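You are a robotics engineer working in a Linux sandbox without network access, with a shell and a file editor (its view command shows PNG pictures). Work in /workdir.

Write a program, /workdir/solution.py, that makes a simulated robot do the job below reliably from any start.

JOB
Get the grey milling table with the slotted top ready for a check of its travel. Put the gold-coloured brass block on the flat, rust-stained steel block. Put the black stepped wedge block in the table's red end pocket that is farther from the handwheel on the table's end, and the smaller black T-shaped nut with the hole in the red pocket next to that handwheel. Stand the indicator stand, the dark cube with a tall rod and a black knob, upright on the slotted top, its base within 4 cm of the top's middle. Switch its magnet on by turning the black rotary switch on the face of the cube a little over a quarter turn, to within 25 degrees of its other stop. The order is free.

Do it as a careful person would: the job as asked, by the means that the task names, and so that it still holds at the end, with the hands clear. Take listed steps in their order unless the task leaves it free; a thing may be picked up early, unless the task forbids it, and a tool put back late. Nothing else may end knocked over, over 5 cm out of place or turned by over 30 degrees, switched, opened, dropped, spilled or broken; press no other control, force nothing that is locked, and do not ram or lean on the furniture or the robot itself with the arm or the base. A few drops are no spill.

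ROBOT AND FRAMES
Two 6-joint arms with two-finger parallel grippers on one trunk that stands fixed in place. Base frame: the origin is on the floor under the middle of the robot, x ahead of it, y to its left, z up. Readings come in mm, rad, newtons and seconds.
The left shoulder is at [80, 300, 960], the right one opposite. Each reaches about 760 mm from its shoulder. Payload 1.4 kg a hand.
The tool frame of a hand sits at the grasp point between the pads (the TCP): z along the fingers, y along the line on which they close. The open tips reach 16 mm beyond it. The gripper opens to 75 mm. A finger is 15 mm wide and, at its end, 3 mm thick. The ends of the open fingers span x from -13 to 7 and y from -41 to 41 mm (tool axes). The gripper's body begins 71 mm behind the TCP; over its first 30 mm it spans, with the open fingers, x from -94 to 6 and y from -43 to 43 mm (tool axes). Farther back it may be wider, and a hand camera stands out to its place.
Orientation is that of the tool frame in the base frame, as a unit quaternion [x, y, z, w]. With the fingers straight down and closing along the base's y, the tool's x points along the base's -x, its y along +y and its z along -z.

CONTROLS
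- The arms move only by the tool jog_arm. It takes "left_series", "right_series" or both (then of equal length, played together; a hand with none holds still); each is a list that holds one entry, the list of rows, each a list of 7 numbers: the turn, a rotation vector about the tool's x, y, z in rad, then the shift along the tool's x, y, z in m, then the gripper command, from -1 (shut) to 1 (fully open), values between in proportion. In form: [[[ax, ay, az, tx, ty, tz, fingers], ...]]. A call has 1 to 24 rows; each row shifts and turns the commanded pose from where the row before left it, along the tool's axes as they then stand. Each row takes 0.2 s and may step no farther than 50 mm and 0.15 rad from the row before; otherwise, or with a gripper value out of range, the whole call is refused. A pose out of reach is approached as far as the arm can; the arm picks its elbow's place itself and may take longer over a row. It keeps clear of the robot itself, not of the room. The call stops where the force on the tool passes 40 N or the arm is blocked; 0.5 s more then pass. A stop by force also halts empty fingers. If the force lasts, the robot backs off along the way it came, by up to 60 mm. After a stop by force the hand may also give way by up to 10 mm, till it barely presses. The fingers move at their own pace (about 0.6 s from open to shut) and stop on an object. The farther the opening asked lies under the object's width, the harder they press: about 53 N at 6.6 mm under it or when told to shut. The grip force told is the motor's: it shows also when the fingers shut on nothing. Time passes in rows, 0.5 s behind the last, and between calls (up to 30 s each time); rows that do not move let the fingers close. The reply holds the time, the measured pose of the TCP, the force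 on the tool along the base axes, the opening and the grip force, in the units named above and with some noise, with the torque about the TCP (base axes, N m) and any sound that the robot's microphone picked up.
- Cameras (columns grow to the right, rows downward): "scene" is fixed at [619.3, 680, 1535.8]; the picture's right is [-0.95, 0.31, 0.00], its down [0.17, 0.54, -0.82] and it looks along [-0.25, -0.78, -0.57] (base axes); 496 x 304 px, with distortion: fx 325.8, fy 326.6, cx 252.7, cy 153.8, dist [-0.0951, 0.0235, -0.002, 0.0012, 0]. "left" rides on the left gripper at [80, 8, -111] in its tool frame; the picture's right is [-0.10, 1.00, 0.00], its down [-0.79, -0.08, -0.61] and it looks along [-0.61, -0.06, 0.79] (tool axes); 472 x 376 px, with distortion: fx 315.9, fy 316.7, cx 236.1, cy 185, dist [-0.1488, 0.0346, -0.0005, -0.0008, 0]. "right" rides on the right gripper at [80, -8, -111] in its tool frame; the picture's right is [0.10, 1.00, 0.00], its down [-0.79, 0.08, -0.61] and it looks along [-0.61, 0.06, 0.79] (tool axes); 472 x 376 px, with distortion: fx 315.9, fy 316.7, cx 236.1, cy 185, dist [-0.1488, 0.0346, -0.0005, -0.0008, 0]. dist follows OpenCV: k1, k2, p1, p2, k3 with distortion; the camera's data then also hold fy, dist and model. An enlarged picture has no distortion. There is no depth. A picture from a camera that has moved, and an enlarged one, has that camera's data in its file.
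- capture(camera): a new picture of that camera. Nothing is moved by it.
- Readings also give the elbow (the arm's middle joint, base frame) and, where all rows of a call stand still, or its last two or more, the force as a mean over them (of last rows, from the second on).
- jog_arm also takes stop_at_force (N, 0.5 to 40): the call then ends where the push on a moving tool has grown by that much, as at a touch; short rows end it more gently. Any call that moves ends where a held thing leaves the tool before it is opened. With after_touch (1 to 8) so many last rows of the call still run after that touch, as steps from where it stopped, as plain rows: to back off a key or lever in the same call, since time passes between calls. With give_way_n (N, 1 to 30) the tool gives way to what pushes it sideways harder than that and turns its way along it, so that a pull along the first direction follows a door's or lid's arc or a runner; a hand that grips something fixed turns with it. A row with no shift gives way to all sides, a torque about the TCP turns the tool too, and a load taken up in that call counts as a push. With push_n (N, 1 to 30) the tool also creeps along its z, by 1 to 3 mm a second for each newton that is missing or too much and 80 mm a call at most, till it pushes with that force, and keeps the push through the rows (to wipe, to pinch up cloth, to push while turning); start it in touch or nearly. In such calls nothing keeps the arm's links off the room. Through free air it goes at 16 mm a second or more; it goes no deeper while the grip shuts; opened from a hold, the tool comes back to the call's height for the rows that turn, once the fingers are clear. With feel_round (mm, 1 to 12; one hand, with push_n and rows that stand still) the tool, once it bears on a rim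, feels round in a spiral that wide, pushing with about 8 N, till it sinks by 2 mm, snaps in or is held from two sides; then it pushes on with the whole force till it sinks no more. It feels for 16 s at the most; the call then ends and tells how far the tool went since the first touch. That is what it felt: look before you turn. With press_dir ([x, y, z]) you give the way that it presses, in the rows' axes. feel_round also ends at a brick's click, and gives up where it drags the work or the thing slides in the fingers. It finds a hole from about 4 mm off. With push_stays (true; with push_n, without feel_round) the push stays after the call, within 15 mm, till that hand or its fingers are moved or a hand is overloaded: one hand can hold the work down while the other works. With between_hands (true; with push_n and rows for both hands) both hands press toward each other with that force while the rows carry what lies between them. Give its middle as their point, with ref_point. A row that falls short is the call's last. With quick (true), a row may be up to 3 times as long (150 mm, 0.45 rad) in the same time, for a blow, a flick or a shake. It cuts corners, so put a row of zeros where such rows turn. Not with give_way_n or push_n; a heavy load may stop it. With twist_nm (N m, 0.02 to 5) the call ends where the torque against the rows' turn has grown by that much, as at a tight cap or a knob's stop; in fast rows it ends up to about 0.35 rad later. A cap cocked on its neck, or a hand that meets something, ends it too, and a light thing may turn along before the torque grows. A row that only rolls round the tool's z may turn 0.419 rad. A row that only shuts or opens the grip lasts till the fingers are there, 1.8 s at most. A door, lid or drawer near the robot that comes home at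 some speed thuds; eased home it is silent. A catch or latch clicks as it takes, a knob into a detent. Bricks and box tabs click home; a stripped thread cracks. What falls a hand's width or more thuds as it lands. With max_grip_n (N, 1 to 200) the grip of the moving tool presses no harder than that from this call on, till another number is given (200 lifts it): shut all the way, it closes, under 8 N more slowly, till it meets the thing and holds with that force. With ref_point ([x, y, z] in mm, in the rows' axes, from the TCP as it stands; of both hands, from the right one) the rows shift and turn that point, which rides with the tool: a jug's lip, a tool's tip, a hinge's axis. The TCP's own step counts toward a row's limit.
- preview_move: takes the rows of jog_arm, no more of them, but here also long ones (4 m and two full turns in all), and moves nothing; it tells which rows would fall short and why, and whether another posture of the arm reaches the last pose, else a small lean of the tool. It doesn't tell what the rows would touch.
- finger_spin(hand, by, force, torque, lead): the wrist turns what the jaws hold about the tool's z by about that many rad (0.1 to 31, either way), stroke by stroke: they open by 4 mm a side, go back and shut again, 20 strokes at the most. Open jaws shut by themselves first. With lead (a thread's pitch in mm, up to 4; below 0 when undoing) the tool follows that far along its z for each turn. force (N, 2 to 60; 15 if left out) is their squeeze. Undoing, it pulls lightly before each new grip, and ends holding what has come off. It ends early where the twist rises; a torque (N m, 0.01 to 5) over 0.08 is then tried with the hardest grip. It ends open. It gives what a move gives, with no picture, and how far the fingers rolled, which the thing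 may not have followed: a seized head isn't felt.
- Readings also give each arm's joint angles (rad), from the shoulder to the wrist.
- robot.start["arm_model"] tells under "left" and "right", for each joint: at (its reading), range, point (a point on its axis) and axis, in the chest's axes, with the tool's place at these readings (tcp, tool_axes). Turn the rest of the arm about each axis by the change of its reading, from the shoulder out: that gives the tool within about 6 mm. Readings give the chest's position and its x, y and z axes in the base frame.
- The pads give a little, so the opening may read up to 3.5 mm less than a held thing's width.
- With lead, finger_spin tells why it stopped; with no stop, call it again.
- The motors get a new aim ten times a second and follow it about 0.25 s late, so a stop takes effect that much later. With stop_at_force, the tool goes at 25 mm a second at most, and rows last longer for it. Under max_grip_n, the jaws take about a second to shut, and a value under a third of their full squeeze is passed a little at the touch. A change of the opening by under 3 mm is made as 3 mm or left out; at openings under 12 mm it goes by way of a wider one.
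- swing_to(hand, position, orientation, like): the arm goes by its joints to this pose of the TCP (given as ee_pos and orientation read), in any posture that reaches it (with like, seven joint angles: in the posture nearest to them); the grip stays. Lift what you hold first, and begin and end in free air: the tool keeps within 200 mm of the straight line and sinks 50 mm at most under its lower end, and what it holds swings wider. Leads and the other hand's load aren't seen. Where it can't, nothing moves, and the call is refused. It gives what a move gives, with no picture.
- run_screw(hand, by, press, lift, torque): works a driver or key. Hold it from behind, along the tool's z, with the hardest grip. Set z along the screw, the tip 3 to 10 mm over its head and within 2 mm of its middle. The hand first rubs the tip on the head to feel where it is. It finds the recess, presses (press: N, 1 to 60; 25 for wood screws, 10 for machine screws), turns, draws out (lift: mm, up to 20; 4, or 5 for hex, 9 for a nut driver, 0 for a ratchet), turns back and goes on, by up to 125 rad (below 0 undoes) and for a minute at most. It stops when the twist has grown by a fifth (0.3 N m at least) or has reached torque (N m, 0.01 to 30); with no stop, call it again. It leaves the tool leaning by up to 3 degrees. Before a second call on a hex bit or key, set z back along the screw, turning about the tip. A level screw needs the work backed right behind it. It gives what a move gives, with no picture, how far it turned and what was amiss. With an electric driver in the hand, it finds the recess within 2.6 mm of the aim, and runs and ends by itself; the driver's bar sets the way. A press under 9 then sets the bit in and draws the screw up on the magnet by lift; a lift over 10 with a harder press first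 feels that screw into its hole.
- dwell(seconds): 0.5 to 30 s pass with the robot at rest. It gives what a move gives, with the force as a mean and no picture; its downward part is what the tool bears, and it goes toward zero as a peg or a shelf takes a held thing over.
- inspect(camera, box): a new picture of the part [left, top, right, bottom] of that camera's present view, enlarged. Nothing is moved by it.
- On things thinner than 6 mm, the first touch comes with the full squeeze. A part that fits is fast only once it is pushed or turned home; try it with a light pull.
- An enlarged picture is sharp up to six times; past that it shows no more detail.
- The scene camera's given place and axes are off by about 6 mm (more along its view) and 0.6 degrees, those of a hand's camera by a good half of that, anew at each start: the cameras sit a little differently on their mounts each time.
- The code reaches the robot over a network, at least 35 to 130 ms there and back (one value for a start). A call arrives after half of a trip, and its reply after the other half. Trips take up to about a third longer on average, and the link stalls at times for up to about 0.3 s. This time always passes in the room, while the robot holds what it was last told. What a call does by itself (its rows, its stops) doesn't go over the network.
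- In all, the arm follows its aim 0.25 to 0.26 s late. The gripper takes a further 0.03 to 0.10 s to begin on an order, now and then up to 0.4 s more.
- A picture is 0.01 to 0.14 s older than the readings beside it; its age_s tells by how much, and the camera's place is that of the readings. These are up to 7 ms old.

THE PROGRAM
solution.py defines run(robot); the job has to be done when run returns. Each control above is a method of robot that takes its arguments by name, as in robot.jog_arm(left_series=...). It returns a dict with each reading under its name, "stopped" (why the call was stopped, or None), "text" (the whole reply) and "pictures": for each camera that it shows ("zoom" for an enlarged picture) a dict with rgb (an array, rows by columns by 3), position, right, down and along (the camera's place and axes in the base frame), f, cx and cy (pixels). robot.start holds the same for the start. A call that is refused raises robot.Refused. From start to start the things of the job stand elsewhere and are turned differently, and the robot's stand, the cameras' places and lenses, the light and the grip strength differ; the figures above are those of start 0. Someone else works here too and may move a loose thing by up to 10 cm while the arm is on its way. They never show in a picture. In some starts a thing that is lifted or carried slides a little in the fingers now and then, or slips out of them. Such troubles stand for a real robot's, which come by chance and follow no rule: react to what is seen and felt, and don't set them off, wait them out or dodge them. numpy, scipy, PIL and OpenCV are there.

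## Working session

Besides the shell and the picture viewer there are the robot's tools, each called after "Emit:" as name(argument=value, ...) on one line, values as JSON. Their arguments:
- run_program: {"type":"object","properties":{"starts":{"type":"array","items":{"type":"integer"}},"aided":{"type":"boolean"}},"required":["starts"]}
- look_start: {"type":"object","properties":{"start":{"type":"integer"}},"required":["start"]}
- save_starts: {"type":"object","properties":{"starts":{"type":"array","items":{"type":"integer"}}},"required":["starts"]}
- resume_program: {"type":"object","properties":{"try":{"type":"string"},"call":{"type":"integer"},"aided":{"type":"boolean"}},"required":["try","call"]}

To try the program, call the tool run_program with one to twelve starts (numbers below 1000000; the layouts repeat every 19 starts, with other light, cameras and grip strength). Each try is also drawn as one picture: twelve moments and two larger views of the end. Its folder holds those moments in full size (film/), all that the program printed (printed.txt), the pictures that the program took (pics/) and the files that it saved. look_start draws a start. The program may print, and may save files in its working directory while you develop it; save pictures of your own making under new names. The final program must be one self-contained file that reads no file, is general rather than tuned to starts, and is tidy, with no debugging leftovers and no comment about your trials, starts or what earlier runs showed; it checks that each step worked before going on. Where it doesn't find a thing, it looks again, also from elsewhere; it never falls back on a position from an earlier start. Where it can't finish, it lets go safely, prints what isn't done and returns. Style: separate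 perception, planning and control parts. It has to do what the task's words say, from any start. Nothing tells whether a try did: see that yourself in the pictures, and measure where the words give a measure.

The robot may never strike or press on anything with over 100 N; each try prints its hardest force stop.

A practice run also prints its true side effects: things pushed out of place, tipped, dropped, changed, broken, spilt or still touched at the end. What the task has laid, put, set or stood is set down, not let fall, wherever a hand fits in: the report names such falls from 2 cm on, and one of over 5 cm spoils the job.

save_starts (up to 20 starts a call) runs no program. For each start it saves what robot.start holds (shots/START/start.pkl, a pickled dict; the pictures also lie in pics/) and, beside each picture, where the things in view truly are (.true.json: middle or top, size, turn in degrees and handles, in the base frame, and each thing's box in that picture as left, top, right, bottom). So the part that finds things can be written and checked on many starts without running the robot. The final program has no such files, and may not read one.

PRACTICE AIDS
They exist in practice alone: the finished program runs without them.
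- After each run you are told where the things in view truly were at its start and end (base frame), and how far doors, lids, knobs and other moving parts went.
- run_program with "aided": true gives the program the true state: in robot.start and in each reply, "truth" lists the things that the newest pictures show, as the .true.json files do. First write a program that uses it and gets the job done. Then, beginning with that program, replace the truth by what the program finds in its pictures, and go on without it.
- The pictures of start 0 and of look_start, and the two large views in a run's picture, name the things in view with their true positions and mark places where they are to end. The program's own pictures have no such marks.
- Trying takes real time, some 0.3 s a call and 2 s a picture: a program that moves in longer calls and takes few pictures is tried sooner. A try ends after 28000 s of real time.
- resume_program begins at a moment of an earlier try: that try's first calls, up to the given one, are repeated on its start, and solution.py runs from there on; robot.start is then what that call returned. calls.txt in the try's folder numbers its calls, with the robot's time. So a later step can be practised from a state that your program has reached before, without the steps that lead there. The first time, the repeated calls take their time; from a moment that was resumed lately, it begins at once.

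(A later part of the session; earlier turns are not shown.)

```bash
cd /workdir/dev; cat p4_fit.py p5_find.py
```

```text
# ---------------------------------------------------------------- perception: fitting shapes to edges

RIM_COLOUR = np.array([-0.5, 1.5, 0.0], np.float32)


def edge_strength(kind, slopes, outer):
    """How much the relative colour slopes across an edge look like that kind of edge."""
    if kind == "rim":
        return np.maximum(-slopes @ RIM_COLOUR, 0)
    size = np.sqrt((slopes * slopes).mean(-1))
    if kind == "dark":
        return np.where(outer, np.maximum(np.maximum(slopes[..., 1], slopes[..., 0] - slopes[..., 1]), 0), size)
    return size


@dataclass
class Target:
    """A shape in a view. Both poses are functions of the fitted parameters."""
    view: View
    shape: Shape
    frame: object
    camera: object
    kind: str = "any"
    clear: float = 0.03       # the strength from which an edge counts as seen
    blockers: list = field(default_factory=list)
    background: tuple = None  # pixels and normals of edges that are there without the shape


def match_edges(target, parameters, width):
    """For each visible edge point: the best edge of the picture within width pixels across it."""
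    view, frame = target.view, target.frame(parameters)
    view.pose = target.camera(parameters)
    spacing = np.clip(4 / view.scale(frame[:3, 3]), 1.0, 4.0)
    outline = outline_of(view, target.shape, frame, spacing, target.blockers)
    pixels, normals = view.project(place(frame, outline.points)), outline.normals
    steps = np.arange(-width - 2, width + 3)
    taps = (pixels[:, None, None] + steps[:, None, None] * normals[:, None, None]
            + np.arange(-2, 3)[:, None] * (normals[:, ::-1] * [1, -1])[:, None, None])
    colours = lookup(view.smooth, np.clip(taps, 0, view.size - 1)).mean(2)
    slopes = (colours[:, 2:] - colours[:, :-2]) / 2 / (colours.mean((1, 2))[:, None, None] + 20)
    strength = edge_strength(target.kind, slopes, outline.outer[:, None])
    before, at, after = strength[:, :-2], strength[:, 1:-1], strength[:, 2:]
    steps = steps[2:-2]
    merit = at / (at + target.clear) * np.exp(-0.5 * (steps / width) ** 2) * ((at >= before) & (at > after))
    best = (np.arange(len(merit)), merit.argmax(1))
    before, at, after = before[best], at[best], after[best]
    offset = steps[best[1]] + np.clip(0.5 * (before - after) / np.minimum(before - 2 * at + after, -1e-6), -1, 1)
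    weight = at ** 2 / (at ** 2 + target.clear ** 2) * (merit[best] > 0)
    shares = outline.weights
    if target.background is not None:
        known, known_normals = target.background
        alike = (cdist(pixels, known) < 3.5) & (np.abs(normals @ known_normals.T) > 0.94)
        shares = shares * np.where(alike.any(1), 0.1, 1)
        shares /= max(shares.sum(), 0.5)
    return outline.points, normals, pixels + offset[:, None] * normals, weight * shares


@dataclass
class Fit:
    parameters: np.ndarray
    covariance: np.ndarray
    support: list     # for each target, the share of its visible edges that the picture bears out
    counts: list      # for each target, the number of its visible edge points

    def beats(self, other):
        """Whether its first target suits the picture clearly better, and not just by showing fewer edges."""
        return (self.support[0] > other.support[0] + 0.15
                and self.support[0] * self.counts[0] > other.support[0] * other.counts[0])


EDGE_NOISE = 1.5      # pixels; generous, because neighbouring edge points err alike


def fit_edges(targets, prior, start=None, widths=(6, 4, 3, 2)):
    """Robust least squares on edge distances. The prior has mean zero and that covariance."""
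    firmness, probe = np.linalg.inv(prior), np.diag(np.sqrt(np.diag(prior)) * 1e-3)
    parameters = np.zeros(len(prior)) if start is None else np.array(start, float)

    def distances(values):
        return np.concatenate([((t.view.project(place(t.frame(values), points), t.camera(values)) - found)
                                * normals).sum(1) for t, (points, normals, found, _) in zip(targets, matches)])

    for width in widths:
        matches = [match_edges(target, parameters, width) for target in targets]
        strength = np.concatenate([match[3] * len(match[3]) for match in matches])
        errors = distances(parameters)
        slopes = np.stack([(distances(parameters + step) - errors) / step.sum() for step in probe], 1)
        change = np.zeros(len(prior))
        for tolerance in np.geomspace(width, max(width / 4, 0.6), 6):
            weights = strength / (1 + ((errors + slopes @ change) / tolerance) ** 2) ** 2 / EDGE_NOISE ** 2
            normal = slopes.T @ (slopes * weights[:, None]) + firmness
            change = -np.linalg.solve(normal, slopes.T @ (weights * errors) + firmness @ parameters)
        parameters = parameters + change
    counts = [len(match[3]) for match in matches]
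    support = []
    for target, match, errors in zip(targets, matches, np.split(distances(parameters), np.cumsum(counts)[:-1])):
        target.view.pose = target.camera(parameters)
        tolerance = np.clip(0.8 * target.view.scale(target.frame(parameters)[:3, 3]), 1.2, 1.8)
        support.append((match[3] / (1 + (errors / tolerance) ** 4)).sum())
    return Fit(parameters, np.linalg.inv(normal), support, counts)


DIRECTIONS = 16


def edge_maps(view, kind, clear, blur):
    """For inner and silhouette edges and each direction: how edge-like every pixel is, from 0 to 1."""
    if (kind, clear) not in view.maps:
        image = cv2.GaussianBlur(view.smooth, (0, 0), 0.6)
        level = cv2.GaussianBlur(view.smooth.mean(2), (0, 0), 4)[..., None] + 20
        across, down = (cv2.Sobel(image, -1, *order) / 8 / level for order in ((1, 0), (0, 1)))
        maps = view.maps[kind, clear] = np.zeros((2 * DIRECTIONS, *view.size[::-1] + 2), np.float32)
        for direction in range(DIRECTIONS):
            angle = direction * 2 * np.pi / DIRECTIONS
            cos, sin = np.float32([np.cos(angle), np.sin(angle)])
            slope, sideways = across * cos + down * sin, edge_strength("any", across * sin - down * cos, False)
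            for outer in (False, True):
                strength = np.maximum(edge_strength(kind, slope, outer) - sideways, 0) ** 2
                maps[direction + DIRECTIONS * outer, 1:-1, 1:-1] = strength / (strength + np.float32(clear) ** 2)
    blurred = view.maps[kind, clear].copy()
    for layer in blurred:
        layer[:] = cv2.GaussianBlur(layer, (0, 0), blur)
    blurred[:, [0, -1]], blurred[:, :, [0, -1]] = 0, 0
    return blurred


def edge_response(maps, outline, pixels):
    """The mean edge response for each of a stack of placements of the outline's points in the picture."""
    layers, rows, columns = maps.shape
    angles = np.arctan2(outline.normals[:, 1], outline.normals[:, 0])
    layer = np.round(angles * DIRECTIONS / (2 * np.pi)).astype(int) % DIRECTIONS + DIRECTIONS * outline.outer
    column = np.clip(pixels[..., 0] + 1.5, 0, columns - 1).astype(np.int32)
    row = np.clip(pixels[..., 1] + 1.5, 0, rows - 1).astype(np.int32)
    return maps.ravel()[(layer * rows + row) * columns + column] @ outline.weights.astype(np.float32)


def search_edges(target, prior, tries=4000):
    """Random search, from coarse to fine, for the parameters that lay the target's edges on the picture's."""
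    view, zero, root = target.view, np.zeros(len(prior)), np.linalg.cholesky(prior)
    view.pose = target.camera(zero)
    frame = target.frame(zero)
    spacing = np.clip(7 / view.scale(frame[:3, 3]), 1.5, 10.0)
    outline = outline_of(view, target.shape, frame, spacing, target.blockers)
    if not len(outline.points):
        return zero
    pixels = np.array([view.project(place(target.frame(values), outline.points), target.camera(values))
                       for values in (zero, *root.T / 100)])
    slopes = (pixels[1:] - pixels[0]) * 100
    across = (slopes * outline.normals).sum(-1)
    firmness = across @ across.T / len(outline.points)
    random, best, spread = np.random.default_rng(0), zero[None], 1.3 * np.eye(len(prior))
    for blur in [blur for blur in (6.0, 3.0) if np.trace(firmness) > (2 * blur) ** 2] + [1.5, 1.5]:
        samples = best[random.integers(len(best), size=tries)] + random.normal(size=(tries, len(prior))) @ spread.T
        response = edge_response(edge_maps(view, target.kind, target.clear, blur), outline,
                                 pixels[0] + np.tensordot(samples, slopes, 1))
        best = samples[np.argsort(0.004 * (samples ** 2).sum(1) - response / (response.max() + 1e-9))[:40]]
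        spread = np.linalg.cholesky(np.linalg.inv(4 * np.eye(len(prior)) + len(prior) * firmness / blur ** 2))
    return root @ best[0]


def locate(targets, prior):
    """Fits the targets from where the first is expected and from where a search finds it; the better fit."""
    fits = [fit_edges(targets, prior, start) for start in (None, search_edges(targets[0], prior))]
    return max(fits, key=lambda fit: fit.support[0])


def spreads(*values):
    """The covariance of independent parameters with these standard deviations."""
    return np.diag(np.square(np.hstack(values)))


# ---------------------------------------------------------------- perception: finding the table

def table_pattern(points):
    """1 on the red slots and pockets, 0 on the rest of the top, not a number beside it."""
    x, y = points[..., 0], points[..., 1]
    pockets = (np.abs(x) < POCKET_HALF) & (np.abs(y) > FAR_POCKET[0] + 4) & (np.abs(y) < FAR_POCKET[1])
    slots = (np.abs(x[..., None] - SLOTS).min(-1) < SLOT_HALF) & (np.abs(y) < FAR_POCKET[1])
    top = (np.abs(x) < TABLE_HALF[0]) & (np.abs(y) < TABLE_HALF[1])
    return np.where(top, pockets + 0.5 * (slots & ~pockets), np.nan)


def guess_table(view):
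    """The level pose within reach at which the picture shows the table's red pattern best."""
    cell, red = 6.0, cv2.GaussianBlur(redness(view.smooth), (0, 0), 0.7)
    ahead, across, near = np.arange(150, 950, cell), span(700, cell), span(240, cell)
    floors = [np.c_[grid(ahead, across), np.full(len(ahead) * len(across), z)] for z in range(800, 1160, 40)]
    plans = [lookup(red, view.project(floor)).reshape(len(ahead), -1) for floor in floors]
    best = (-np.inf, None)
    for yaw in np.arange(-90, 90, 4) * DEG:
        pattern = table_pattern(grid(near, near) @ turn(Z * yaw)[:2, :2]).reshape(len(near), -1)
        pattern = np.nan_to_num(pattern - np.nanmean(pattern)).astype(np.float32)
        for floor, plan in zip(floors, plans):
            response = cv2.filter2D(plan, -1, pattern / np.linalg.norm(pattern), borderType=cv2.BORDER_CONSTANT)
            if response.max() > best[0]:
                best = (response.max(), level_pose(*floor[response.argmax()], yaw))
    return best[1]


def table_targets(views, table, camera, blockers=()):
    """The rims in each view, and then the border in each."""
    return [Target(view, shape, table, camera, kind, 0.05, blockers)
            for shape, kind in ((TABLE_RIMS, "rim"), (TABLE_BORDER, "any")) for view in views]


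def moved(frame, change):
    """The frame shifted by change[:3] and turned about the upright by change[3]."""
    return nudged(frame, np.r_[change[:3], 0, 0, change[3]])


# ---------------------------------------------------------------- perception: finding things

@dataclass
class Area:
    """A level rectangle on which a thing may rest."""
    frame: np.ndarray
    half: tuple

    def spots(self, step):
        flat = grid(span(self.half[0], step), span(self.half[1], step))
        return place(self.frame, np.c_[flat, np.zeros(len(flat))])

    def corners(self, border, height):
        reach = np.add(self.half, border)
        return place(self.frame, box_corners((*-reach, 0), (*reach, height)))


@dataclass
class Sighting:
    frame: np.ndarray
    rest: np.ndarray
    quality: float     # from 0 to 1


NOTHING = Sighting(None, None, 0.0)
SURE, LIKELY, FAINT = 0.65, 0.55, 0.35     # qualities of a sighting


def better(*sightings):
    """The best one. Things seldom tip over, so a sure sighting of an upright thing counts for more."""
    return max(sightings, key=lambda one: one.quality + 0.15 * (one.quality > SURE and is_upright(one.rest)))


def ranked(sightings):
    return sorted([sighting for sighting in sightings if sighting.quality > 0], key=lambda sighting: -sighting.quality)


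def guess_places(scene, view, thing, rest, area, count):
    """The placements in the area whose outlines suit the picture best, apart from those of other things."""
    scale = view.scale(area.frame[:3, 3])
    spots = area.spots(max(2.2 / scale, 1.0))
    spots = spots[view.contains(view.project(spots), -10)]
    for spot in [other.foot[:3, 3] for other in scene.others(thing)] + scene.decoys(thing):
        spots = spots[np.linalg.norm(spots - spot, axis=1) > 18]
    if not len(spots):
        return []
    maps, guesses = edge_maps(view, thing.edges, thing.clear, 1.5), []
    colour = thing.colour(view.smooth * scene.tint(area.frame))
    height = np.ptp(thing.shape.corners, axis=0).min() / 2
    core = lookup(cv2.blur(colour, (5, 5)), view.project(spots + Z * height))
    spots = spots[core >= min(0.3, core.max())]
    middle = spots[np.linalg.norm(spots - spots.mean(0), axis=1).argmin()]
    batches = np.array_split((spots - middle)[:, None], len(spots) // 400 + 1)
    spacing = sum(np.ptp(thing.shape.corners, axis=0)) / 25
    walls = [(TABLE_SHAPE, scene.table)] if scene.sunken(area.frame) else []
    for yaw in np.arange(0, thing.period, 10 * DEG):
        frame = level_pose(*middle, yaw) @ rest
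        outline = outline_of(view, thing.shape, frame, spacing, walls)
        body = thing.filling[view.in_sight(place(frame, thing.filling), walls)]
        if len(body):
            response = np.concatenate([
                edge_response(maps, outline, view.project(place(frame, outline.points) + shifts))
                * lookup(colour, view.project(place(frame, body) + shifts)).mean(1) ** 2 for shifts in batches])
            guesses.append(Sighting(shifted(frame, spots[response.argmax()] - middle), rest, response.max()))
    chosen = []
    for guess in ranked(guesses):
        changes = [difference(guess.frame, other.frame) for other in chosen]
        if all(np.linalg.norm(change[:3]) > 12 or np.linalg.norm(change[3:]) > 25 * DEG for change in changes):
            chosen.append(guess)
    return chosen[:count]


def sighting_of(scene, view, thing, frame, rest, support):
    """Its quality is the support of the edges, lessened where the colour is wrong or not enough is in view."""
    points = place(frame, thing.filling)
    seen = view.sees(points, scene.blockers(thing), -0.5)
    if not seen.any():
        return NOTHING
    colours = lookup(view.smooth, view.project(points[seen])) * scene.tint(frame @ inverse(rest))
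    return Sighting(frame, rest, support * min(thing.colour(colours).mean() / 0.9, 1) * min(seen.mean() / 0.3, 1))


def table_edges(view, table):
    """The pixels and normals of the table's own edges."""
    pixels, normals = [], []
    for shape in (TABLE_RIMS, TABLE_BORDER):
        outline = outline_of(view, shape, table, 2.0)
        pixels.append(view.project(place(table, outline.points)))
        normals.append(outline.normals)
    return np.vstack(pixels), np.vstack(normals)


def turned_round(sighting):
    frame = sighting.frame @ inverse(sighting.rest) @ level_pose(0, 0, 0, np.pi) @ sighting.rest
    return Sighting(frame, sighting.rest, 0.0)


def dips_in(scene, thing, frame):
    """Whether the thing's lowest corners lie in a slot or pocket of the top."""
    corners = place(inverse(scene.table), thing.corners(frame))
    lowest = corners[corners[:, 2] < corners[:, 2].min() + 0.3]
    hollow = table_pattern(lowest[:, None] + np.outer(span(2, 2), X)) > 0
    return -POCKET_DEPTH < lowest[0, 2] < -1 and hollow.any(1).all()


def best_sighting(scene, view, thing, rests, area, hints=()):
    """The best of the hints and a few guesses, each fitted to the picture.

    A small thing may tip into a slot, and it has to stand out from the other things, whose parts may look like it.
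    """
    camera, background, on_top = view.pose, table_edges(view, scene.table), abs(scene.level(area.frame)) < 5
    rests = [rest for rest in rests if on_top or thing.depth(rest) < 1]

    def refined(guess, tipped=False):
        target = Target(view, thing.shape, partial(nudged if tipped else moved, guess.frame), lambda _: camera,
                        thing.edges, thing.clear, scene.blockers(thing), background)
        fit = (locate([target], spreads(3, 3, 1.5, [12 * DEG] * 3)) if tipped else
               fit_edges([target], spreads(4, 4, 0.7, 8 * DEG), widths=(4, 3, 2)))
        frame = target.frame(fit.parameters)
        if (tipped or thing.depth(guess.rest) > 1) and not dips_in(scene, thing, frame):
            return NOTHING
        apart = view.in_sight(place(frame, thing.filling), scene.shapes(thing), 4).mean() if thing.small else 1
        return sighting_of(scene, view, thing, frame, guess.rest, (fit.support[0] - 0.1 * tipped) * min(2 * apart, 1))

    guesses = [guess for rest in rests for guess in guess_places(scene, view, thing, rest, area, 5)]
    sightings = ranked(map(refined, [*hints, *guesses]))
    if sightings and thing.period > np.pi:
        sightings = ranked([*sightings, refined(turned_round(sightings[0]))])
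    if sightings and thing.small and on_top and 0.3 < sightings[0].quality < 0.75:
        sightings += [refined(sighting, True) for sighting in sightings[:3]]
    return better(NOTHING, *sightings)


class SceneCamera:
    """The fixed camera. Its pose and the table's are fitted together and set the frame of all else."""

    def __init__(self, robot):
        self.robot = robot
        self.overview = None

    def zoom(self, points):
        """An enlarged picture that holds the points."""
        overview = self.overview
        pixels = np.clip(overview.project(points), 0, overview.size)
        low, high = pixels.min(0), pixels.max(0)
        size = np.ceil(np.clip(((high - low + 4) / overview.size).max(), 1 / 6, 1) * overview.size)
        corner = np.clip(np.round((low + high - size) / 2), 0, overview.size - size)
        reply = self.robot.inspect(camera="scene", box=[int(value) for value in (*corner, *(corner + size))])
        view = View(reply["pictures"]["zoom"])
        view.pose = overview.pose @ inverse(overview.told) @ view.told
        return view

    def find_table(self, other_view=None):
        """The table's pose, or None; it is looked for where the other view, or else the overview, seems to show it.

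        Its ends differ by the widths of the pockets and the handwheel's green bearing.
        """
        self.overview = View(self.robot.capture(camera="scene")["pictures"]["scene"])
        told, guess = self.overview.told, guess_table(other_view or self.overview)
        whole = self.zoom(place(guess, box_corners((-90, -300, -20), (90, 300, 0))))
        targets = table_targets([whole], lambda change: moved(guess, change), lambda _: told)
        rough = moved(guess, locate(targets, spreads(20, 20, 25, 2.5 * DEG)).parameters)
        views = [self.zoom(Area(rough @ pose(Y * y), (85, 75)).corners(8, 5)) for y in (-150, 0, 150)]
        prior, options = spreads([6] * 3, [0.6 * DEG] * 3, [20] * 3, 2 * DEG), []
        for start in (rough, rough @ level_pose(0, 0, 0, np.pi)):
            targets = table_targets(views, lambda change: moved(start, change[6:]),
                                    lambda change: nudged(told, change[:6]))
            fit = fit_edges(targets, prior, widths=(16, 12, 8, 6, 4, 3, 2))
            table, camera = moved(start, fit.parameters[6:]), nudged(told, fit.parameters[:6])
            green = greenness(lookup(whole.smooth, whole.project(place(table, BEARING_TOP), camera)))
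            options.append((np.mean(fit.support[:3]), np.percentile(green, 75), table, camera))
        support, _, table, camera = max(options, key=lambda option: option[0] + option[1])
        self.overview.pose = camera
        return table if support > 0.6 else None


class Scene:
    """What is known of the table and the things, and the search for them with the fixed camera."""

    def __init__(self, robot):
        self.camera = SceneCamera(robot)
        self.table = None
        self.brass, self.steel, self.wedge, self.nut, self.stand = job_things()
        self.things = [self.stand, self.steel, self.brass, self.wedge, self.nut]
        self.misses = {thing: [] for thing in self.things}     # spots where a hand's camera did not find it
        self.switch_turned = 0.0
        self.switch_felt = False     # whether the jaws have held its blade all the way to the stop
        self.pictures = {}

    @property
    def magnet_holds(self):
        return self.switch_turned > 30 * DEG

    @property
    def switched_on(self):
        return self.switch_felt and self.switch_turned > SWITCH_TRAVEL - 15 * DEG

    def note_switch(self, turned):
        self.switch_turned, self.stand.shape = turned, stand_shape(turned)

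    def others(self, thing):
        return [other for other in self.things if other is not thing and other.frame is not None]

    def decoys(self, thing):
        """Spots where the thing was missed more than once: something else looks like it there."""
        spots = np.reshape(self.misses[thing], (-1, 3))
        return list(spots[(cdist(spots, spots) < 10).sum(1) > 1])

    def shapes(self, spared=None):
        return [(other.shape, other.frame) for other in self.others(spared)]

    def blockers(self, spared):
        return [(TABLE_SHAPE, self.table), *self.shapes(spared)]

    def level(self, foot):
        """The height over the table's top."""
        return foot[2, 3] - self.table[2, 3]

    def sunken(self, foot):
        return abs(self.level(foot) + POCKET_DEPTH) < 7

    def area_round(self, foot, reach):
        """An area round the foot, on the support that is nearest to it in height."""
        levels = np.array([0, -POCKET_DEPTH, -TABLE_HEIGHT, STEEL_HEIGHT - TABLE_HEIGHT, STEEL_HEIGHT])
        height = self.table[2, 3] + levels[np.abs(levels - self.level(foot)).argmin()]
        return Area(level_pose(*foot[:2, 3], height), (reach, reach))

    def tint(self, foot):
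        """What takes away the red that a pocket casts on a thing."""
        return np.float32([0.6 if self.sunken(foot) else 1, 1, 1])

    def area(self, x, y, z, *half):
        return Area(self.table @ pose((x, y, z)), half)

    def areas(self, thing):
        """Where the thing may be: the likelier areas, and the rest."""
        top = [self.area(0, y, 0, 85, 75) for y in (-150, 0, 150)]
        pockets = [self.area(0, np.mean(pocket), -POCKET_DEPTH, 65, 12) for pocket in (FAR_POCKET, NEAR_POCKET)]
        beside = [self.area(x, y, -TABLE_HEIGHT, 90, 90) for x, y in grid((-75, 105), (295, 475))]
        around = [self.area(x, y, -TABLE_HEIGHT, *half) for x, y, *half in (
            (-75, 655, 90, 90), (105, 655, 90, 90), (-115, 140, 40, 70), (-115, -140, 40, 70),
            (160, 100, 80, 105), (160, -110, 80, 105))]
        if thing is self.stand:
            return beside + top, around
        if thing is self.steel:
            return beside, top + around
        if self.steel.frame is not None:
            pockets.append(Area(self.steel.frame @ pose(Z * STEEL_HEIGHT), (30, 22)))
        return top + pockets, beside + around

    def picture_of(self, area):
        key = tuple(area.frame[:3, 3].round())
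        if key not in self.pictures:
            on_bench = self.level(area.frame) < 5 - TABLE_HEIGHT
            self.pictures[key] = self.camera.zoom(area.corners(20, 150 if on_bench else 30))
        for view in self.pictures.values():     # their edge maps take much memory
            view.maps.clear()
        return self.pictures[key]

    def examine(self, thing, frame, rest):
        """A close look at the place where the thing seems to be."""
        foot = frame @ inverse(rest)
        area = self.area_round(foot, 20 if thing is self.stand else 8)
        view = self.camera.zoom(np.vstack([thing.corners(frame), area.corners(35, 0)]))
        hint = Sighting(area.frame @ level_pose(0, 0, 0, yaw_of(foot)) @ rest, rest, 0.0)
        return best_sighting(self, view, thing, thing.likely_rests(rest), area, [hint])

    def confirm(self, thing):
        """Forgets the thing's pose unless it still is about there; a faint sighting has to agree closely."""
        sighting = self.examine(thing, thing.frame, thing.rest)
        if sighting.quality > LIKELY:
            thing.frame, thing.rest = sighting.frame, sighting.rest
        elif sighting.quality < FAINT or np.linalg.norm(sighting.frame[:3, 3] - thing.frame[:3, 3]) > 4:
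            thing.frame = None

    def search(self, thing, areas):
        """The best sighting in the areas; first of the thing upright, then of it tipped over."""
        best = NOTHING
        for rests in (thing.rests[:1], thing.rests[1:]):
            if best.quality < SURE and rests:
                sightings = [best_sighting(self, self.picture_of(area), thing, rests, area) for area in areas]
                for sighting in ranked(sightings)[:2]:
                    if sighting.quality > max(FAINT, best.quality - 0.15):
                        best = better(best, self.examine(thing, sighting.frame, sighting.rest))
        return best


# ---------------------------------------------------------------- perception: the hand cameras

def hand_fixtures(mount, opening):
    return [(fingers_shape(opening), inverse(mount)), (PALM_SHAPE, inverse(mount))]


def measure_mount(view, tool, opening):
    """The camera's true pose in the tool's frame, from the fingers in its picture; None if they are unclear."""
    told = inverse(tool) @ view.told
    target = Target(view, fingers_shape(opening), lambda _: np.eye(4), lambda change: nudged(told, change),
                    blockers=[(PALM_SHAPE, np.eye(4))])
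    fit = locate([target], spreads([3.5] * 3, [0.005] * 3))
    return nudged(told, fit.parameters) if fit.support[0] > 0.55 else None


def fit_camera(view, doubt, table, blockers):
    """The correction of a hand camera's pose that the table's rims call for; None if they are unclear."""
    expected = view.pose
    fit = locate(table_targets([view], lambda _: table, lambda change: nudged(expected, change), blockers), doubt)
    view.pose = expected
    return fit if fit.counts[0] > 50 and fit.support[0] > 0.55 else None


def fit_thing(scene, view, doubt, thing, guess, spread):
    """The camera's pose and the thing's, fitted together; the thing is within about spread of the guess."""
    expected = view.pose
    target = Target(view, thing.shape, lambda change: moved(guess.frame, change[6:]),
                    lambda change: nudged(expected, change[:6]), "any", thing.clear, scene.blockers(thing))
    fit = locate([target], block_diag(doubt, spreads(spread, spread, 0.5, 1.5 * spread * DEG)))
    view.pose, frame = target.camera(fit.parameters), target.frame(fit.parameters)
    if thing is scene.stand:     # often only its shiny rod is in view
        sighting = Sighting(frame, guess.rest, fit.support[0] * min(fit.counts[0] / 80, 1))
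    else:
        sighting = sighting_of(scene, view, thing, frame, guess.rest, fit.support[0])
    view.pose = expected
    return fit, sighting


def find_again(scene, view, doubt, thing):
    """Like fit_thing; the thing is taken to have moved only where that suits the picture clearly better.

    From near by the stand shows too little of itself to be searched for anew.
    """
    known = Sighting(thing.frame, thing.rest, 0.0)
    fit, sighting = fit_thing(scene, view, doubt, thing, known, 1.0)
    if sighting.quality < (LIKELY if thing is scene.stand else 0.8):
        loose_fit, loose = fit_thing(scene, view, doubt, thing, known, 3.0)
        if loose.quality > sighting.quality + 0.05:
            fit, sighting = loose_fit, loose
    if sighting.quality < 0.8 and thing is not scene.stand:
        nearby = best_sighting(scene, view, thing, thing.likely_rests(thing.rest), scene.area_round(thing.foot, 25))
        if nearby.quality > LIKELY:
            other_fit, other = fit_thing(scene, view, doubt, thing, nearby, 3.0)
            if other.quality > sighting.quality and (sighting.quality < LIKELY or other_fit.beats(fit)):
                fit, sighting = other_fit, other
    return fit, sighting


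def fit_load(view, thing, held, mount):
    """The pose in the tool's frame to which the held thing has slid; None if it is unclear or has not slid."""
    expected = view.pose
    down = unit(-(expected @ inverse(mount))[2, :3] * [1, 0, 1])

    def slid(change):
        return nudged(held, np.r_[down * change[0] + np.cross(Y, down) * change[1], Y * change[2]])

    target = Target(view, thing.shape, slid, lambda _: mount, clear=thing.clear)
    still, free = fit_edges([target], spreads(1.2, 1.2, DEG)), locate([target], spreads(6, 1.5, 6 * DEG))
    view.pose = expected
    has_slid = free.support[0] > LIKELY and free.beats(still) and free.parameters[0] > -2
    return slid(free.parameters) if has_slid else None


def fit_switch(view, stand):
    """How far the switch is turned, the stand's pose corrected by the blade's place, and the edges' support."""
    camera, options = view.pose, []
    for guess in np.arange(0, SWITCH_TRAVEL + 0.1, 12.5 * DEG):
        target = Target(view, BLADE_SHAPE, lambda change: blade_pose(shifted(stand, change[:3]), guess + change[3]),
                        lambda _: camera, "any", 0.02)
        fit = fit_edges([target], spreads(1, 1, 1, 8 * DEG))
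        options.append((fit.support[0], guess + fit.parameters[3], shifted(stand, fit.parameters[:3])))
    support, turned, stand = max(options, key=lambda option: option[0])
    return turned, stand, support
```

```bash
cd /workdir/dev; cat p1_shape.py p2_models.py; cat u6.py; cat x_debug.py | head -120
```

```text
# ---------------------------------------------------------------- models: shapes

class Shape:
    """A rigid thing: its edges, for finding it, and convex solids, for what it hides."""

    def __init__(self):
        self.edges = []
        self.solids = []
        self.corners = np.zeros((0, 3))
        self._samples = {}

    def add_solid(self, corners):
        planes = ConvexHull(corners).equations
        self.solids.append(np.unique(planes.round(4), axis=0))
        self.corners = np.vstack([self.corners, corners])
        return self

    def add_edge(self, start, end, normal, other_normal, smooth=False):
        self.edges.append((np.array(start, float), np.array(end, float),
                           np.array(normal, float), np.array(other_normal, float), smooth))
        return self

    def add_prism(self, outline, low, high, frame=np.eye(4), smooth=False, solid=True, caps=(True, True)):
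        """The counter-clockwise outline, drawn out along the frame's z from low to high."""
        outline = np.asarray(outline, float)
        ends = [place(frame, np.c_[outline, np.full(len(outline), z)]) for z in (low, high)]
        axis = frame[:3, 2]
        sides = unit(np.cross(np.roll(ends[0], -1, 0) - ends[0], axis))
        for i in range(len(outline)):
            j = (i + 1) % len(outline)
            self.add_edge(ends[0][i], ends[1][i], sides[i - 1], sides[i], smooth)
            for end, sign, wanted in zip(ends, (-1, 1), caps):
                if wanted:
                    self.add_edge(end[i], end[j], sides[i], sign * axis)
        return self.add_solid(np.vstack(ends)) if solid else self

    def add_box(self, low, high, frame=np.eye(4), **options):
        outline = [(low[0], low[1]), (high[0], low[1]), (high[0], high[1]), (low[0], high[1])]
        return self.add_prism(outline, low[2], high[2], frame, **options)

    def add_cylinder(self, radius, low, high, frame=np.eye(4), sides=16, **options):
        angles = np.arange(sides) * 2 * np.pi / sides
        return self.add_prism(radius * np.c_[np.cos(angles), np.sin(angles)], low, high, frame,
                              smooth=True, **options)

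    def add_loft(self, rings):
        """Convex pieces between successive rings of four corners; only the long edges count."""
        rings = np.asarray(rings, float)
        for first, second in zip(rings, rings[1:]):
            faces = unit(np.cross(np.roll(second, -1, 0) - first, second - np.roll(first, -1, 0)))
            faces *= np.sign(((first - np.mean([first, second], (0, 1))) * faces).sum(1, keepdims=True))
            for i in range(4):
                self.add_edge(first[i], second[i], faces[i - 1], faces[i])
            self.add_solid(np.vstack([first, second]))
        return self

    def samples(self, spacing):
        """Points along the edges, with direction, both face normals and a flag for round faces."""
        spacing = round(spacing, 1)
        if spacing not in self._samples:
            rows, rest = [], 0.5
            for start, end, normal, other, smooth in self.edges:
                length = np.linalg.norm(end - start)
                count, rest = divmod(length / spacing + rest, 1)
                for part in (np.arange(count) + 0.5) / max(count, 1):
                    rows.append(np.r_[start + part * (end - start), (end - start) / length, normal, other, smooth])
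            table = np.array(rows)
            self._samples[spacing] = (*np.split(table[:, :12], 4, axis=1), table[:, 12] > 0)
        return self._samples[spacing]

    def filling(self, count):
        """About that many points spread through the solids."""
        points = np.random.default_rng(0).uniform(self.corners.min(0), self.corners.max(0), (40 * count, 3))
        inside = np.any([(points @ planes[:, :3].T + planes[:, 3]).max(1) < -0.5 for planes in self.solids], 0)
        return points[inside][:count]

    def hides(self, eye, points, margin=-0.2):
        """Which points lie behind the solids (grown by margin), seen from the eye. Own frame."""
        hidden = np.zeros(len(points), bool)
        for planes in self.solids:
            height = planes[:, :3] @ eye + planes[:, 3] - margin
            rate = (points - eye) @ planes[:, :3].T
            crossing = -height / np.where(np.abs(rate) < 1e-9, 1e-9, rate)
            enters = np.where(rate < 0, crossing, 0).max(1)
            leaves = np.where(rate >= 0, crossing, 1).min(1)
            hidden |= np.maximum(enters, 0) < np.minimum(leaves, 1)
        return hidden


def box_corners(low, high):
    return grid(*zip(low, high)).astype(float)


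def axis_frame(origin, direction, across):
    """A frame at the origin whose z is the direction and whose x is across."""
    return pose(origin, np.c_[across, np.cross(direction, across), direction])


# ---------------------------------------------------------------- models: the table, the things and the hand

# The table's frame lies in the middle of its top; its end handwheel is toward -y.
TABLE_HALF = np.array([85.0, 225.0])
FAR_POCKET, NEAR_POCKET = (171.0, 213.0), (-213.0, -179.0)
POCKET_HALF, POCKET_DEPTH = 75.0, 16.0
SLOTS, SLOT_HALF = (-51.0, 0.0, 51.0), 6.0
TABLE_HEIGHT = 97.0
SLOTTED_MIDDLE = np.array([0.0, -4.0, 0.0])


def table_shapes():
    """The rims of the red slots and pockets, and the outer edges of the top."""
    rims = Shape()
    near, far = NEAR_POCKET[1], FAR_POCKET[0]
    for x in SLOTS:
        for side in (-1, 1):
            rims.add_edge((x + side * SLOT_HALF, near, 0), (x + side * SLOT_HALF, far, 0), Z, -side * X)
    lands = np.r_[-POCKET_HALF, grid(SLOTS, (-SLOT_HALF, SLOT_HALF)).sum(1), POCKET_HALF].reshape(-1, 2)
    for inner, outer, way in ((near, NEAR_POCKET[0], -1), (far, FAR_POCKET[1], 1)):
        for low, high in lands:
            rims.add_edge((low, inner, 0), (high, inner, 0), Z, way * Y)
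        rims.add_edge((7 - POCKET_HALF, outer, 0), (POCKET_HALF - 7, outer, 0), Z, -way * Y)
        for side in (-1, 1):
            rims.add_edge((side * POCKET_HALF, inner, 0), (side * POCKET_HALF, outer - 7 * way, 0), Z, -side * X)
    border = Shape().add_box((*-TABLE_HALF, -35), (*TABLE_HALF, 0), caps=(False, True))
    border.edges = [edge for edge in border.edges if edge[0][2] == edge[1][2]]
    return rims, border


TABLE_RIMS, TABLE_BORDER = table_shapes()
BEARING_TOP = grid(span(36, 4), np.arange(-244, -227, 4), [-4])
TABLE_BOXES = [((-85, -225, -35), (85, 225, -POCKET_DEPTH)),
               ((-85, NEAR_POCKET[1], -35), (85, FAR_POCKET[0], 0)),
               ((-85, FAR_POCKET[1], -35), (85, 225, 0)), ((-85, -225, -35), (85, NEAR_POCKET[0], 0)),
               ((-85, -225, -35), (-POCKET_HALF, 225, 0)), ((POCKET_HALF, -225, -35), (85, 225, 0))]
TABLE_SHAPE = Shape()
for table_box in TABLE_BOXES:
    TABLE_SHAPE.add_solid(box_corners(*table_box))

SIDEWAYS = axis_frame((0, 0, 0), -Y, X)   # outlines in x and z, drawn out along y
LENGTHWAYS = axis_frame((0, 0, 0), X, Y)  # outlines in y and z, drawn out along x

# Each loose thing has its frame in the middle of its underside.
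BRASS_SHAPE = Shape().add_box((-12.5, -25, 0), (12.5, 25, 25))
STEEL_HEIGHT = 20.0
STEEL_SHAPE = Shape().add_box((-35, -25, 0), (35, 25, STEEL_HEIGHT))


def wedge_shape():
    """Six steps that rise toward -x."""
    shape, outline = Shape(), [(-16, 0)]
    for step in range(6):
        x = 16 - 5 * step
        outline += [(x, 5 * step), (x, 5 * step + 5)]
        shape.add_solid(box_corners((-16, -12.5, 5 * step), (x, 12.5, 5 * step + 5)))
    return shape.add_prism([*outline, (-16, 30)], -12.5, 12.5, SIDEWAYS, solid=False)


def nut_shape():
    half = [(9, 0), (9, 7), (5.8, 7), (5.8, 14)]
    shape = Shape().add_prism([*half, *[(-y, z) for y, z in half[::-1]]], -11, 11, LENGTHWAYS, solid=False)
    shape.add_solid(box_corners((-11, -9, 0), (11, 9, 7)))
    return shape.add_solid(box_corners((-11, -5.8, 7), (11, 5.8, 14)))


WEDGE_SHAPE, NUT_SHAPE = wedge_shape(), nut_shape()

# The stand's switch is on its -y face and its clamp knob points to +x.
SWITCH = axis_frame((0, -30, 26), Y, X)      # z points into the cube, y down
SWITCH_OFF, SWITCH_TRAVEL = -50 * DEG, 100 * DEG     # the blade's angle from upright, clockwise
BLADE_FOOT, BLADE_TOP = 4.0, 14.0
BLADE_OUTLINE = [(-2.5, -16), (2.5, -16), (4, 0), (2.5, 16), (-2.5, 16), (-4, 0)]
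BLADE_SHAPE = Shape().add_prism(BLADE_OUTLINE, -BLADE_TOP, -BLADE_FOOT)


def blade_pose(stand, turned):
    return stand @ SWITCH @ level_pose(0, 0, 0, SWITCH_OFF + turned)


def stand_shape(turned):
    """The cube, the rod, its clamp with knob and eye, the side arm, and the switch turned that far."""
    shape = Shape().add_box((-23.5, -29, 1), (23.5, 29, 54.5))
    shape.add_cylinder(8.5, 54.5, 58, sides=6).add_cylinder(6, 58, 224.5, caps=(False, True))
    clamp = axis_frame((0, 2, 132.5), X, Y)
    shape.add_cylinder(10.5, 123, 142).add_cylinder(6.5, 10, 25.5, clamp, caps=(False, False))
    shape.add_cylinder(18, 25.5, 33, clamp).add_cylinder(6, -3, 3, axis_frame((-20, 2.5, 135), Y, X))
    shape.add_cylinder(4.5, 103.5, 137, pose((-11.5, 14.5, 0)), caps=(False, True))
    shape.add_box((-21, 10, 85.5), (16.5, 21, 103.5)).add_cylinder(15.5, -BLADE_FOOT, 0, SWITCH)
    return shape.add_prism(BLADE_OUTLINE, -BLADE_TOP, -BLADE_FOOT, blade_pose(np.eye(4), turned))


FULL_OPENING, TIP = 75.0, 15.5
# Cuts through a finger: the tool's z, its least and greatest x, and its thickness.
FINGER_CUTS = np.array([[15.5, -5.5, 5.3, 2.8], [6, -14.6, 5.3, 4.8], [-10, -25.7, 6.6, 6.3],
                        [-25, -34.7, 8.3, 10], [-45, -50, 10.3, 16.2], [-58, -64, 11.5, 20]])
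PALM_SHAPE = Shape().add_solid(box_corners((-94, -66, -100), (12, 66, -57)))


def fingers_shape(opening):
    shape = Shape()
    for side in (-1, 1):
        pad = side * opening / 2
        rings = [[(low, pad, z), (high, pad, z), (high, pad + side * thick, z), (low, pad + side * thick, z)]
                 for z, low, high, thick in FINGER_CUTS]
        shape.add_loft(rings[:-1]).add_solid(np.vstack(rings[-2:]))
        shape.add_edge(rings[0][0], rings[0][1], Z, -side * Y).add_edge(rings[0][1], rings[0][2], Z, X)
    return shape


# ---------------------------------------------------------------- models: how the things look and are held

def redness(rgb):
    red, green, blue = np.moveaxis(rgb, -1, 0)
    return np.clip((red - np.maximum(green, blue) - np.abs(green - blue)) / (red + 20), 0, 0.45)


def blackness(rgb):
    return np.clip(1.5 - redness(rgb) / 0.12, 0, 1) * np.clip((140 - rgb.mean(-1)) / 60, 0, 1)


def goldness(rgb):
    red, green, blue = np.moveaxis(rgb, -1, 0)
    return np.clip((np.minimum(red, green) - blue) / (green + 20) / 0.12 - 0.8, 0, 1)


def greenness(rgb):
    red, green, blue = np.moveaxis(rgb, -1, 0)
    return np.clip((green - red) / (green + 20), 0, 0.3)


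def paleness(rgb):
    return np.clip(rgb.max(-1) / 45, 0, 1)


@dataclass
class Grip:
    """A way to hold a thing, in its own frame."""
    axis: np.ndarray       # the line on which the fingers close
    centre: tuple
    width: float
    depth: float           # how far the tips reach past the centre
    lowest: float = 2.5    # the least height of the tips over what the thing rests on
    cost: float = 0.0


@dataclass(eq=False)
class Thing:
    name: str
    shape: Shape
    colour: object             # for each pixel, how well it suits the thing, from 0 to 1
    period: float              # the turn after which it looks the same
    edges: str = "any"         # the kind of its edges in a picture
    clear: float = 0.03        # the strength from which they count as seen
    weight: float = 0.0        # N
    grips: list = ()
    tips: list = ()            # turns that lay it on another face
    dips: list = ()            # turns with which it hangs in a slot, and how deep
    boxes: list = None         # what it fills, as low and high corners; only the first may be touched
    tilts: tuple = tuple(np.r_[-10:36:7.5, 39:64:3] * DEG)     # of the hand that holds it
    skews: tuple = (0, -12, 12, -24, 24)     # degrees by which the jaws may stand askew to its faces
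    frame: np.ndarray = None   # where it is, once found
    rest: np.ndarray = None    # how it lies: frame = a level pose on its support @ rest

    def __post_init__(self):
        self.boxes = self.boxes or [(self.shape.corners.min(0), self.shape.corners.max(0))]
        self.filling = self.shape.filling(40 * len(self.boxes))
        self.rests = [np.eye(4)]
        for tip, depth in [*[(tip, 0) for tip in self.tips], *self.dips]:
            corners = self.shape.corners @ turn(tip).T
            low, high = corners.min(0), corners.max(0)
            self.rests.append(pose(-np.r_[(low + high)[:2] / 2, low[2] + depth], turn(tip)))

    @property
    def small(self):
        return np.ptp(self.shape.corners, axis=0).max() < 40

    @property
    def foot(self):
        return self.frame @ inverse(self.rest)

    @property
    def next_rest(self):
        """How it is taken to lie once it has been set down again."""
        return self.rests[0] if self.depth(self.rest) > 1 else self.rest

    def likely_rests(self, last):
        """Upright, hanging in a slot, or as it lay last."""
        return [rest for rest in self.rests if is_upright(rest) or self.depth(rest) > 1 or rest is last]

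    def corners(self, frame):
        return place(frame, self.shape.corners)

    def depth(self, rest):
        """How far it reaches below its support."""
        return max(-self.corners(rest)[:, 2].min(), 0.0)


def job_things():
    """The brass block, the steel block, the wedge, the nut and the stand."""
    quarter = np.pi / 2
    brass = Thing("brass block", BRASS_SHAPE, goldness, np.pi, weight=2.6, tips=[X * quarter], grips=[
        Grip(X, (0, 0, 12.5), 25, 7), Grip(Y, (0, 0, 12.5), 50, 7, cost=0.7), Grip(Z, (0, 0, 12.5), 25, 7),
        Grip(X, (0, 0, 21), 25, 4, lowest=18, cost=3.0), *[Grip(X, (0, y, 15), 25, 7, cost=1.5) for y in (-10, 10)]])
    steel = Thing("steel block", STEEL_SHAPE, paleness, np.pi)
    wedge = Thing("wedge block", WEDGE_SHAPE, blackness, 2 * np.pi, "dark", weight=1.1,
                  tips=[X * quarter, -X * quarter, -Y * quarter], grips=[
        Grip(Y, (-6, 0, 15), 25, 6), Grip(Y, (-10, 0, 22), 25, 4, lowest=17.5, cost=1.5),
        Grip(X, (-7.5, 0, 18), 17, 3, lowest=16, cost=2.0), Grip(Z, (-12.5, 0, 15), 30, 5, cost=1.0)])
    nut = Thing("T-nut", NUT_SHAPE, blackness, np.pi, "dark", weight=0.3, tips=[X * np.pi, Y * quarter],
                dips=[(X * 53 * DEG, 8), (-X * 53 * DEG, 8)], grips=[
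        Grip(Y, (0, 0, 11), 11.6, 3, lowest=8), Grip(X, (0, 0, 8), 22, 3, lowest=3.5),
        Grip(Y, (0, 0, 5), 18, 3, cost=1.0), Grip(Z, (0, 0, 7), 14, 5)])
    stand = Thing("indicator stand", stand_shape(0), blackness, 2 * np.pi, clear=0.012, weight=13.3,
                  tilts=tuple(np.arange(55, 96, 10) * DEG), skews=(0,),
                  grips=[Grip(turn(Z * yaw)[0], (0, 0, 185), 12, 16) for yaw in np.arange(0, 180, 10) * DEG],
                  boxes=[((-6, -6, 55), (6, 6, 225)), ((-24, -30, 0), (24, 30, 55)), ((-14, -44, 12), (14, -30, 40)),
                         ((-26, -11, 72), (17, 21, 142)), ((10, -17, 114), (33, 21, 151))])
    return brass, steel, wedge, nut, stand
from lib import *
import time
NM={'brass block':'brass block','steel block':'steel block','wedge block':'step block','T-nut':'T-slot nut','indicator stand':'magnetic indicator stand'}
def setup(n):
    class R: start=pickle.load(open(f'../shots/{n}/start.pkl','rb'))
    th=truth(json.load(open(f'../shots/{n}/pics/000_scene.true.json'))['things'])
    for k in ('left','right'):
        for a,b in truth(json.load(open(f'../shots/{n}/pics/000_{k}.true.json'))['things']).items(): th.setdefault(a,b)
    job=Job(R); sc=job.scene; sc.table=pose(np.array(th['slotted table top']['top'])+[0,4,0])
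    for t in sc.things:
        tr=th.get(NM[t.name])
        if tr: t.frame=level_pose(*tr['centre'][:2],tr['foot_top_z'][0],tr['yaw']*DEG); t.rest=np.eye(4)
    for h in job.worker.hands: h.posture=h.arm.solve(park_pose(h))[0]; h.command=park_pose(h); job.worker.calibrated.add(h)
    return job
def dry(job):
    sc=job.scene; out=[]; w=job.worker; st={}
    def take(hand,thing,g): st.update(thing=thing,g=g)
    def set_down(hand,site):
        thing,g=st['thing'],st['g']; p=to_polar(hand.arm,thing.foot@g.tool); loc=place(inverse(sc.table),site.foot[:3,3])
        out.append('%s:%s%.0f/t%.0f%s%s>(%d,%d,%d)'%(thing.name[:3],hand.side[0],g.width,p[4]/DEG,'/s%.0f'%(g.skew/DEG) if g.skew else '','/narrow' if g.opening-g.width<20 else '',*loc[:2].round(),round(yaw_of(site.foot)/DEG)))
        thing.rest=thing.next_rest; thing.frame=site.foot@thing.rest
    def sw(hand,g): sc.switch_turned=2; sc.switch_felt=True; out.append('sw:'+hand.side[0])
    w.heave=set_down; w.take,w.set_down,w.lift,w.turn_switch=take,set_down,lambda h:0,sw
    try:
        while job.open_steps() and len(out)<12: job.advance()
    except Failure as f: out.append('FAIL %s %s'%(f,[s.needs[0].name for s in job.open_steps()]))
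    return out
if __name__=='__main__':
  for n in map(int,sys.argv[1:]):
    t=time.time(); print(n,*dry(setup(n)),round(time.time()-t),flush=True)


# ---- development only
import pickle, time as _time, traceback
np.set_printoptions(precision=1, suppress=True, linewidth=200)
NM={'brass block':'brass block','steel block':'steel block','wedge block':'step block','T-nut':'T-slot nut','indicator stand':'magnetic indicator stand'}
DBG={'n':0,'calls':0,'truth':{},'back':None,'t0':_time.time(),'job':None,'pics':0}
LOG=open('log.txt','w')
def log(*a): print('[%d %ds]'%(DBG['calls'],_time.time()-DBG['t0']),*a,file=LOG,flush=True)
def v6(d): return '%s %s'%(d[:3],d[3:]/DEG)
def draw(view,items,scale=1,gain=1.0):
    im=cv2.resize(np.clip(view.rgb[...,::-1]*gain,0,255).astype(np.uint8),None,fx=scale,fy=scale,interpolation=cv2.INTER_CUBIC)
    for k,(shape,frame) in enumerate(items):
        o=outline_of(view,shape,frame,max(0.5,5/scale/view.scale(frame[:3,3])))
        for p in view.project(place(frame,o.points)):
            x,y=((p+0.5)*scale-0.5).round().astype(int)
            if 0<=x<im.shape[1] and 0<=y<im.shape[0]: im[y,x]=[(0,255,0),(255,255,0),(0,255,255),(255,0,255)][k%4]
    return im
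def keep(name,view,items,**extra):
    name='d%03d_%s'%(DBG['calls'],name); cv2.imwrite(name+'.png',draw(view,items))
    pickle.dump(dict(pic=view.raw,pose=view.pose,**extra),open(name+'.pkl','wb'))
def err(thing,frame):
    t=DBG['truth'].get(NM[thing.name])
    if t is None or frame is None or DBG['back'] is None: return ''
    F=DBG['back']@frame; c=(thing.shape.corners.min(0)+thing.shape.corners.max(0))/2*[0,0,1]
    return 'err %s %.0f tilt %s'%(place(F,c)-t['centre'],wrap(yaw_of(F)-t['yaw']*DEG,thing.period)/DEG,t.get('tilt'))
class Spy:
    def __init__(s,robot): s.r=robot; s.start=robot.start; s.Refused=robot.Refused; s.note(robot.start)
    def note(s,r):
        for t in r.get('truth') or []: DBG['truth'][t['name']]=t
    def __getattr__(s,name):
        def call(**k):
            DBG['calls']+=1; r=getattr(s.r,name)(**k); s.note(r); DBG['reply']=r
            if r.get('stopped'): log('STOPPED',r['stopped'])
            for w in ('sound','thud','click'):
                if w in r['text']: log('SOUND',[l for l in r['text'].split('\n') if w in l]); break
            return r
        return call
def spy(owner,name,after=None,before=None):
    f=getattr(owner,name) if owner else globals()[name]
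    def g(*a,**k):
        if before: before(*a,**k)
        r=f(*a,**k)
        if after: after(r,*a,**k)
        return r
    if owner: setattr(owner,name,g)
    else: globals()[name]=g
spy(View,'__init__',lambda r,s,p:setattr(s,'raw',p))
def _table(T,cam,*a):
    if T is None: return log("table none")
    th=DBG['truth']
    if 'left red pocket' in th and 'right red pocket' in th:
        DBG['back']=pose((np.array(th['left red pocket']['top'])+th['right red pocket']['top'])/2+[0,0,16])@inverse(T)
    log('table',T[:3,3],'%.1f'%(yaw_of(T)/DEG)); pickle.dump(dict(table=T,camera=cam.overview.pose,told=cam.overview.told,truth=dict(th)),open('table.pkl','wb'))
spy(SceneCamera,'find_table',_table)
def _ex(r,s,thing,frame,rest): log('  examine',thing.name,'%.2f'%r.quality,'' if r.frame is None else place(inverse(s.table),r.frame[:3,3]),err(thing,r.frame))
spy(Scene,'examine',_ex)
def _zoom(view,s,points): pickle.dump(dict(pic=view.raw,pose=view.pose,points=points),open('z%03d.pkl'%DBG['calls'],'wb'))
spy(SceneCamera,'zoom',_zoom)
spy(Worker,'survey',lambda r,w:log('survey',[(t.name[:5],None if t.frame is None else (*place(inverse(w.scene.table),t.frame[:3,3]).round().astype(int).tolist(),round(yaw_of(t.frame)/DEG))) for t in w.scene.things]))
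spy(None,'measure_mount',lambda r,view,tool,op:log('mount',None if r is None else r[:3,3]))
_locate=locate
def locate(t,p): DBG['fit']=f=_locate(t,p); return f
def _cam(r,view,doubt,table,blockers):
    f=DBG['fit']; log('  camera','OK' if r else 'NO','%.2f'%f.support[0],f.counts[0],v6(f.parameters),'sd',v6(np.sqrt(np.diag(doubt))))
    e=view.pose; view.pose=nudged(e,f.parameters); keep('cam',view,[(TABLE_RIMS,table)],expected=e,doubt=doubt,table=table); view.pose=e
spy(None,'fit_camera',_cam)
def _thing(r,scene,view,doubt,thing):
    f,s=r; log('  thing',thing.name,'%.2f (%.2f)'%(s.quality,f.support[0]),f.counts[0],'cam',v6(f.parameters[:6]),'moved','' if s.frame is None else v6(difference(s.frame,thing.frame)),err(thing,s.frame))
    e=view.pose; view.pose=nudged(e,f.parameters[:6]); keep('thing',view,[(thing.shape,thing.frame if s.frame is None else s.frame)],expected=e,doubt=doubt,name_=thing.name,frame=thing.frame,found=s.frame); view.pose=e
spy(None,'find_again',_thing)
def _load(r,view,thing,held,mount):
    f=DBG['fit']; e=view.pose; tool=e@inverse(mount); log('  load','%.2f'%f.support[0],f.counts[0],f.parameters*[1,1,1/DEG],'SLID' if r is not None else '',err(thing,tool@(held if r is None else r)))
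    keep('load',view,[(thing.shape,tool@held)]+([] if r is None else [(thing.shape,tool@r)]),held=held,mount=mount,name_=thing.name)
spy(None,'fit_load',_load)
def _sw(r,view,stand):
    log('  switch %.0f'%(r[0]/DEG),r[1][:3,3]-stand[:3,3],'%.2f'%r[2],'truth',DBG['truth'].get('magnet switch',{}).get('now')); keep('switch',view,[(BLADE_SHAPE,blade_pose(r[1],r[0]))],stand=stand)
spy(None,'fit_switch',_sw)
def _send(r,s,commands,**k): log('    %s %d'%(s.side[0],len(commands)),'at',s.tool[:3,3],'miss',v6(difference(s.tool,s.aim)),'trim',s.trim/DEG,'open %.1f'%s.opening)
DATA=[]
def _data(r,s,commands,**k):
    R=DBG['reply']; DATA.append(dict(call=DBG['calls'],side=s.side,commands=list(commands),reading=s.reading,q=R[s.side+'_joint angles'],F=R[s.side+'_contact_force'],posture=s.posture,sense=s.sense,trim=s.trim,sag=s.sag(),borne=s.borne,T=R[s.side+'_ft_torque'],load=s.load and s.load.name,opening=s.opening,true=s.tool))
    pickle.dump(DATA,open('data.pkl','wb'))
spy(Hand,'send',_send); spy(Hand,'send',_data)
def _legs(l,scene,hands,thing,goals,spare):
    if not l: return log('plan',thing.name,'none',len(goals))
    T=scene.table; p=to_polar(l.hand.arm,thing.foot@l.grasp.tool)
    log('plan',thing.name,l.hand.side,'cost %.1f'%l.cost,'width',l.grasp.grip.width,'low',l.grasp.grip.lowest,'skew %.0f tilt %.0f head %.0f'%(l.grasp.skew/DEG,p[4]/DEG,p[3]/DEG),'to',place(inverse(T),l.site.foot[:3,3]),'%.0f'%(yaw_of(l.site.foot)/DEG),'goal' if any(l.site is g for g in goals) else 'stop')
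spy(None,'next_leg',_legs)
spy(None,'thinned',lambda r,p:log('  rows',len(r)))
_reaches=Hand.reaches
def reaches(s,c):
    r=_reaches(s,c)
    if not r: log('  unreachable',s.nominal.solve(np.array([s.command,*c]))[1].round(2).tolist())
    return r
Hand.reaches=reaches
for _n in ('take','lift','heave','set_down','lower','release','turn_switch','calibrate','put_aside','look_over','let_go','overlook'):
    spy(Worker,_n,before=lambda *a,_n=_n,**k:log('==',_n))
spy(Job,'__init__',lambda r,s,robot:DBG.__setitem__('job',s))
spy(Failure,'__init__',lambda r,s,*a:log('FAILURE',type(s).__name__,*a))
_run=run
def run(robot):
    try: _run(Spy(robot))
    except Exception: log(traceback.format_exc()); print(traceback.format_exc()[-600:])
    import resource; log('end','maxrss',resource.getrusage(0).ru_maxrss>>10)
```

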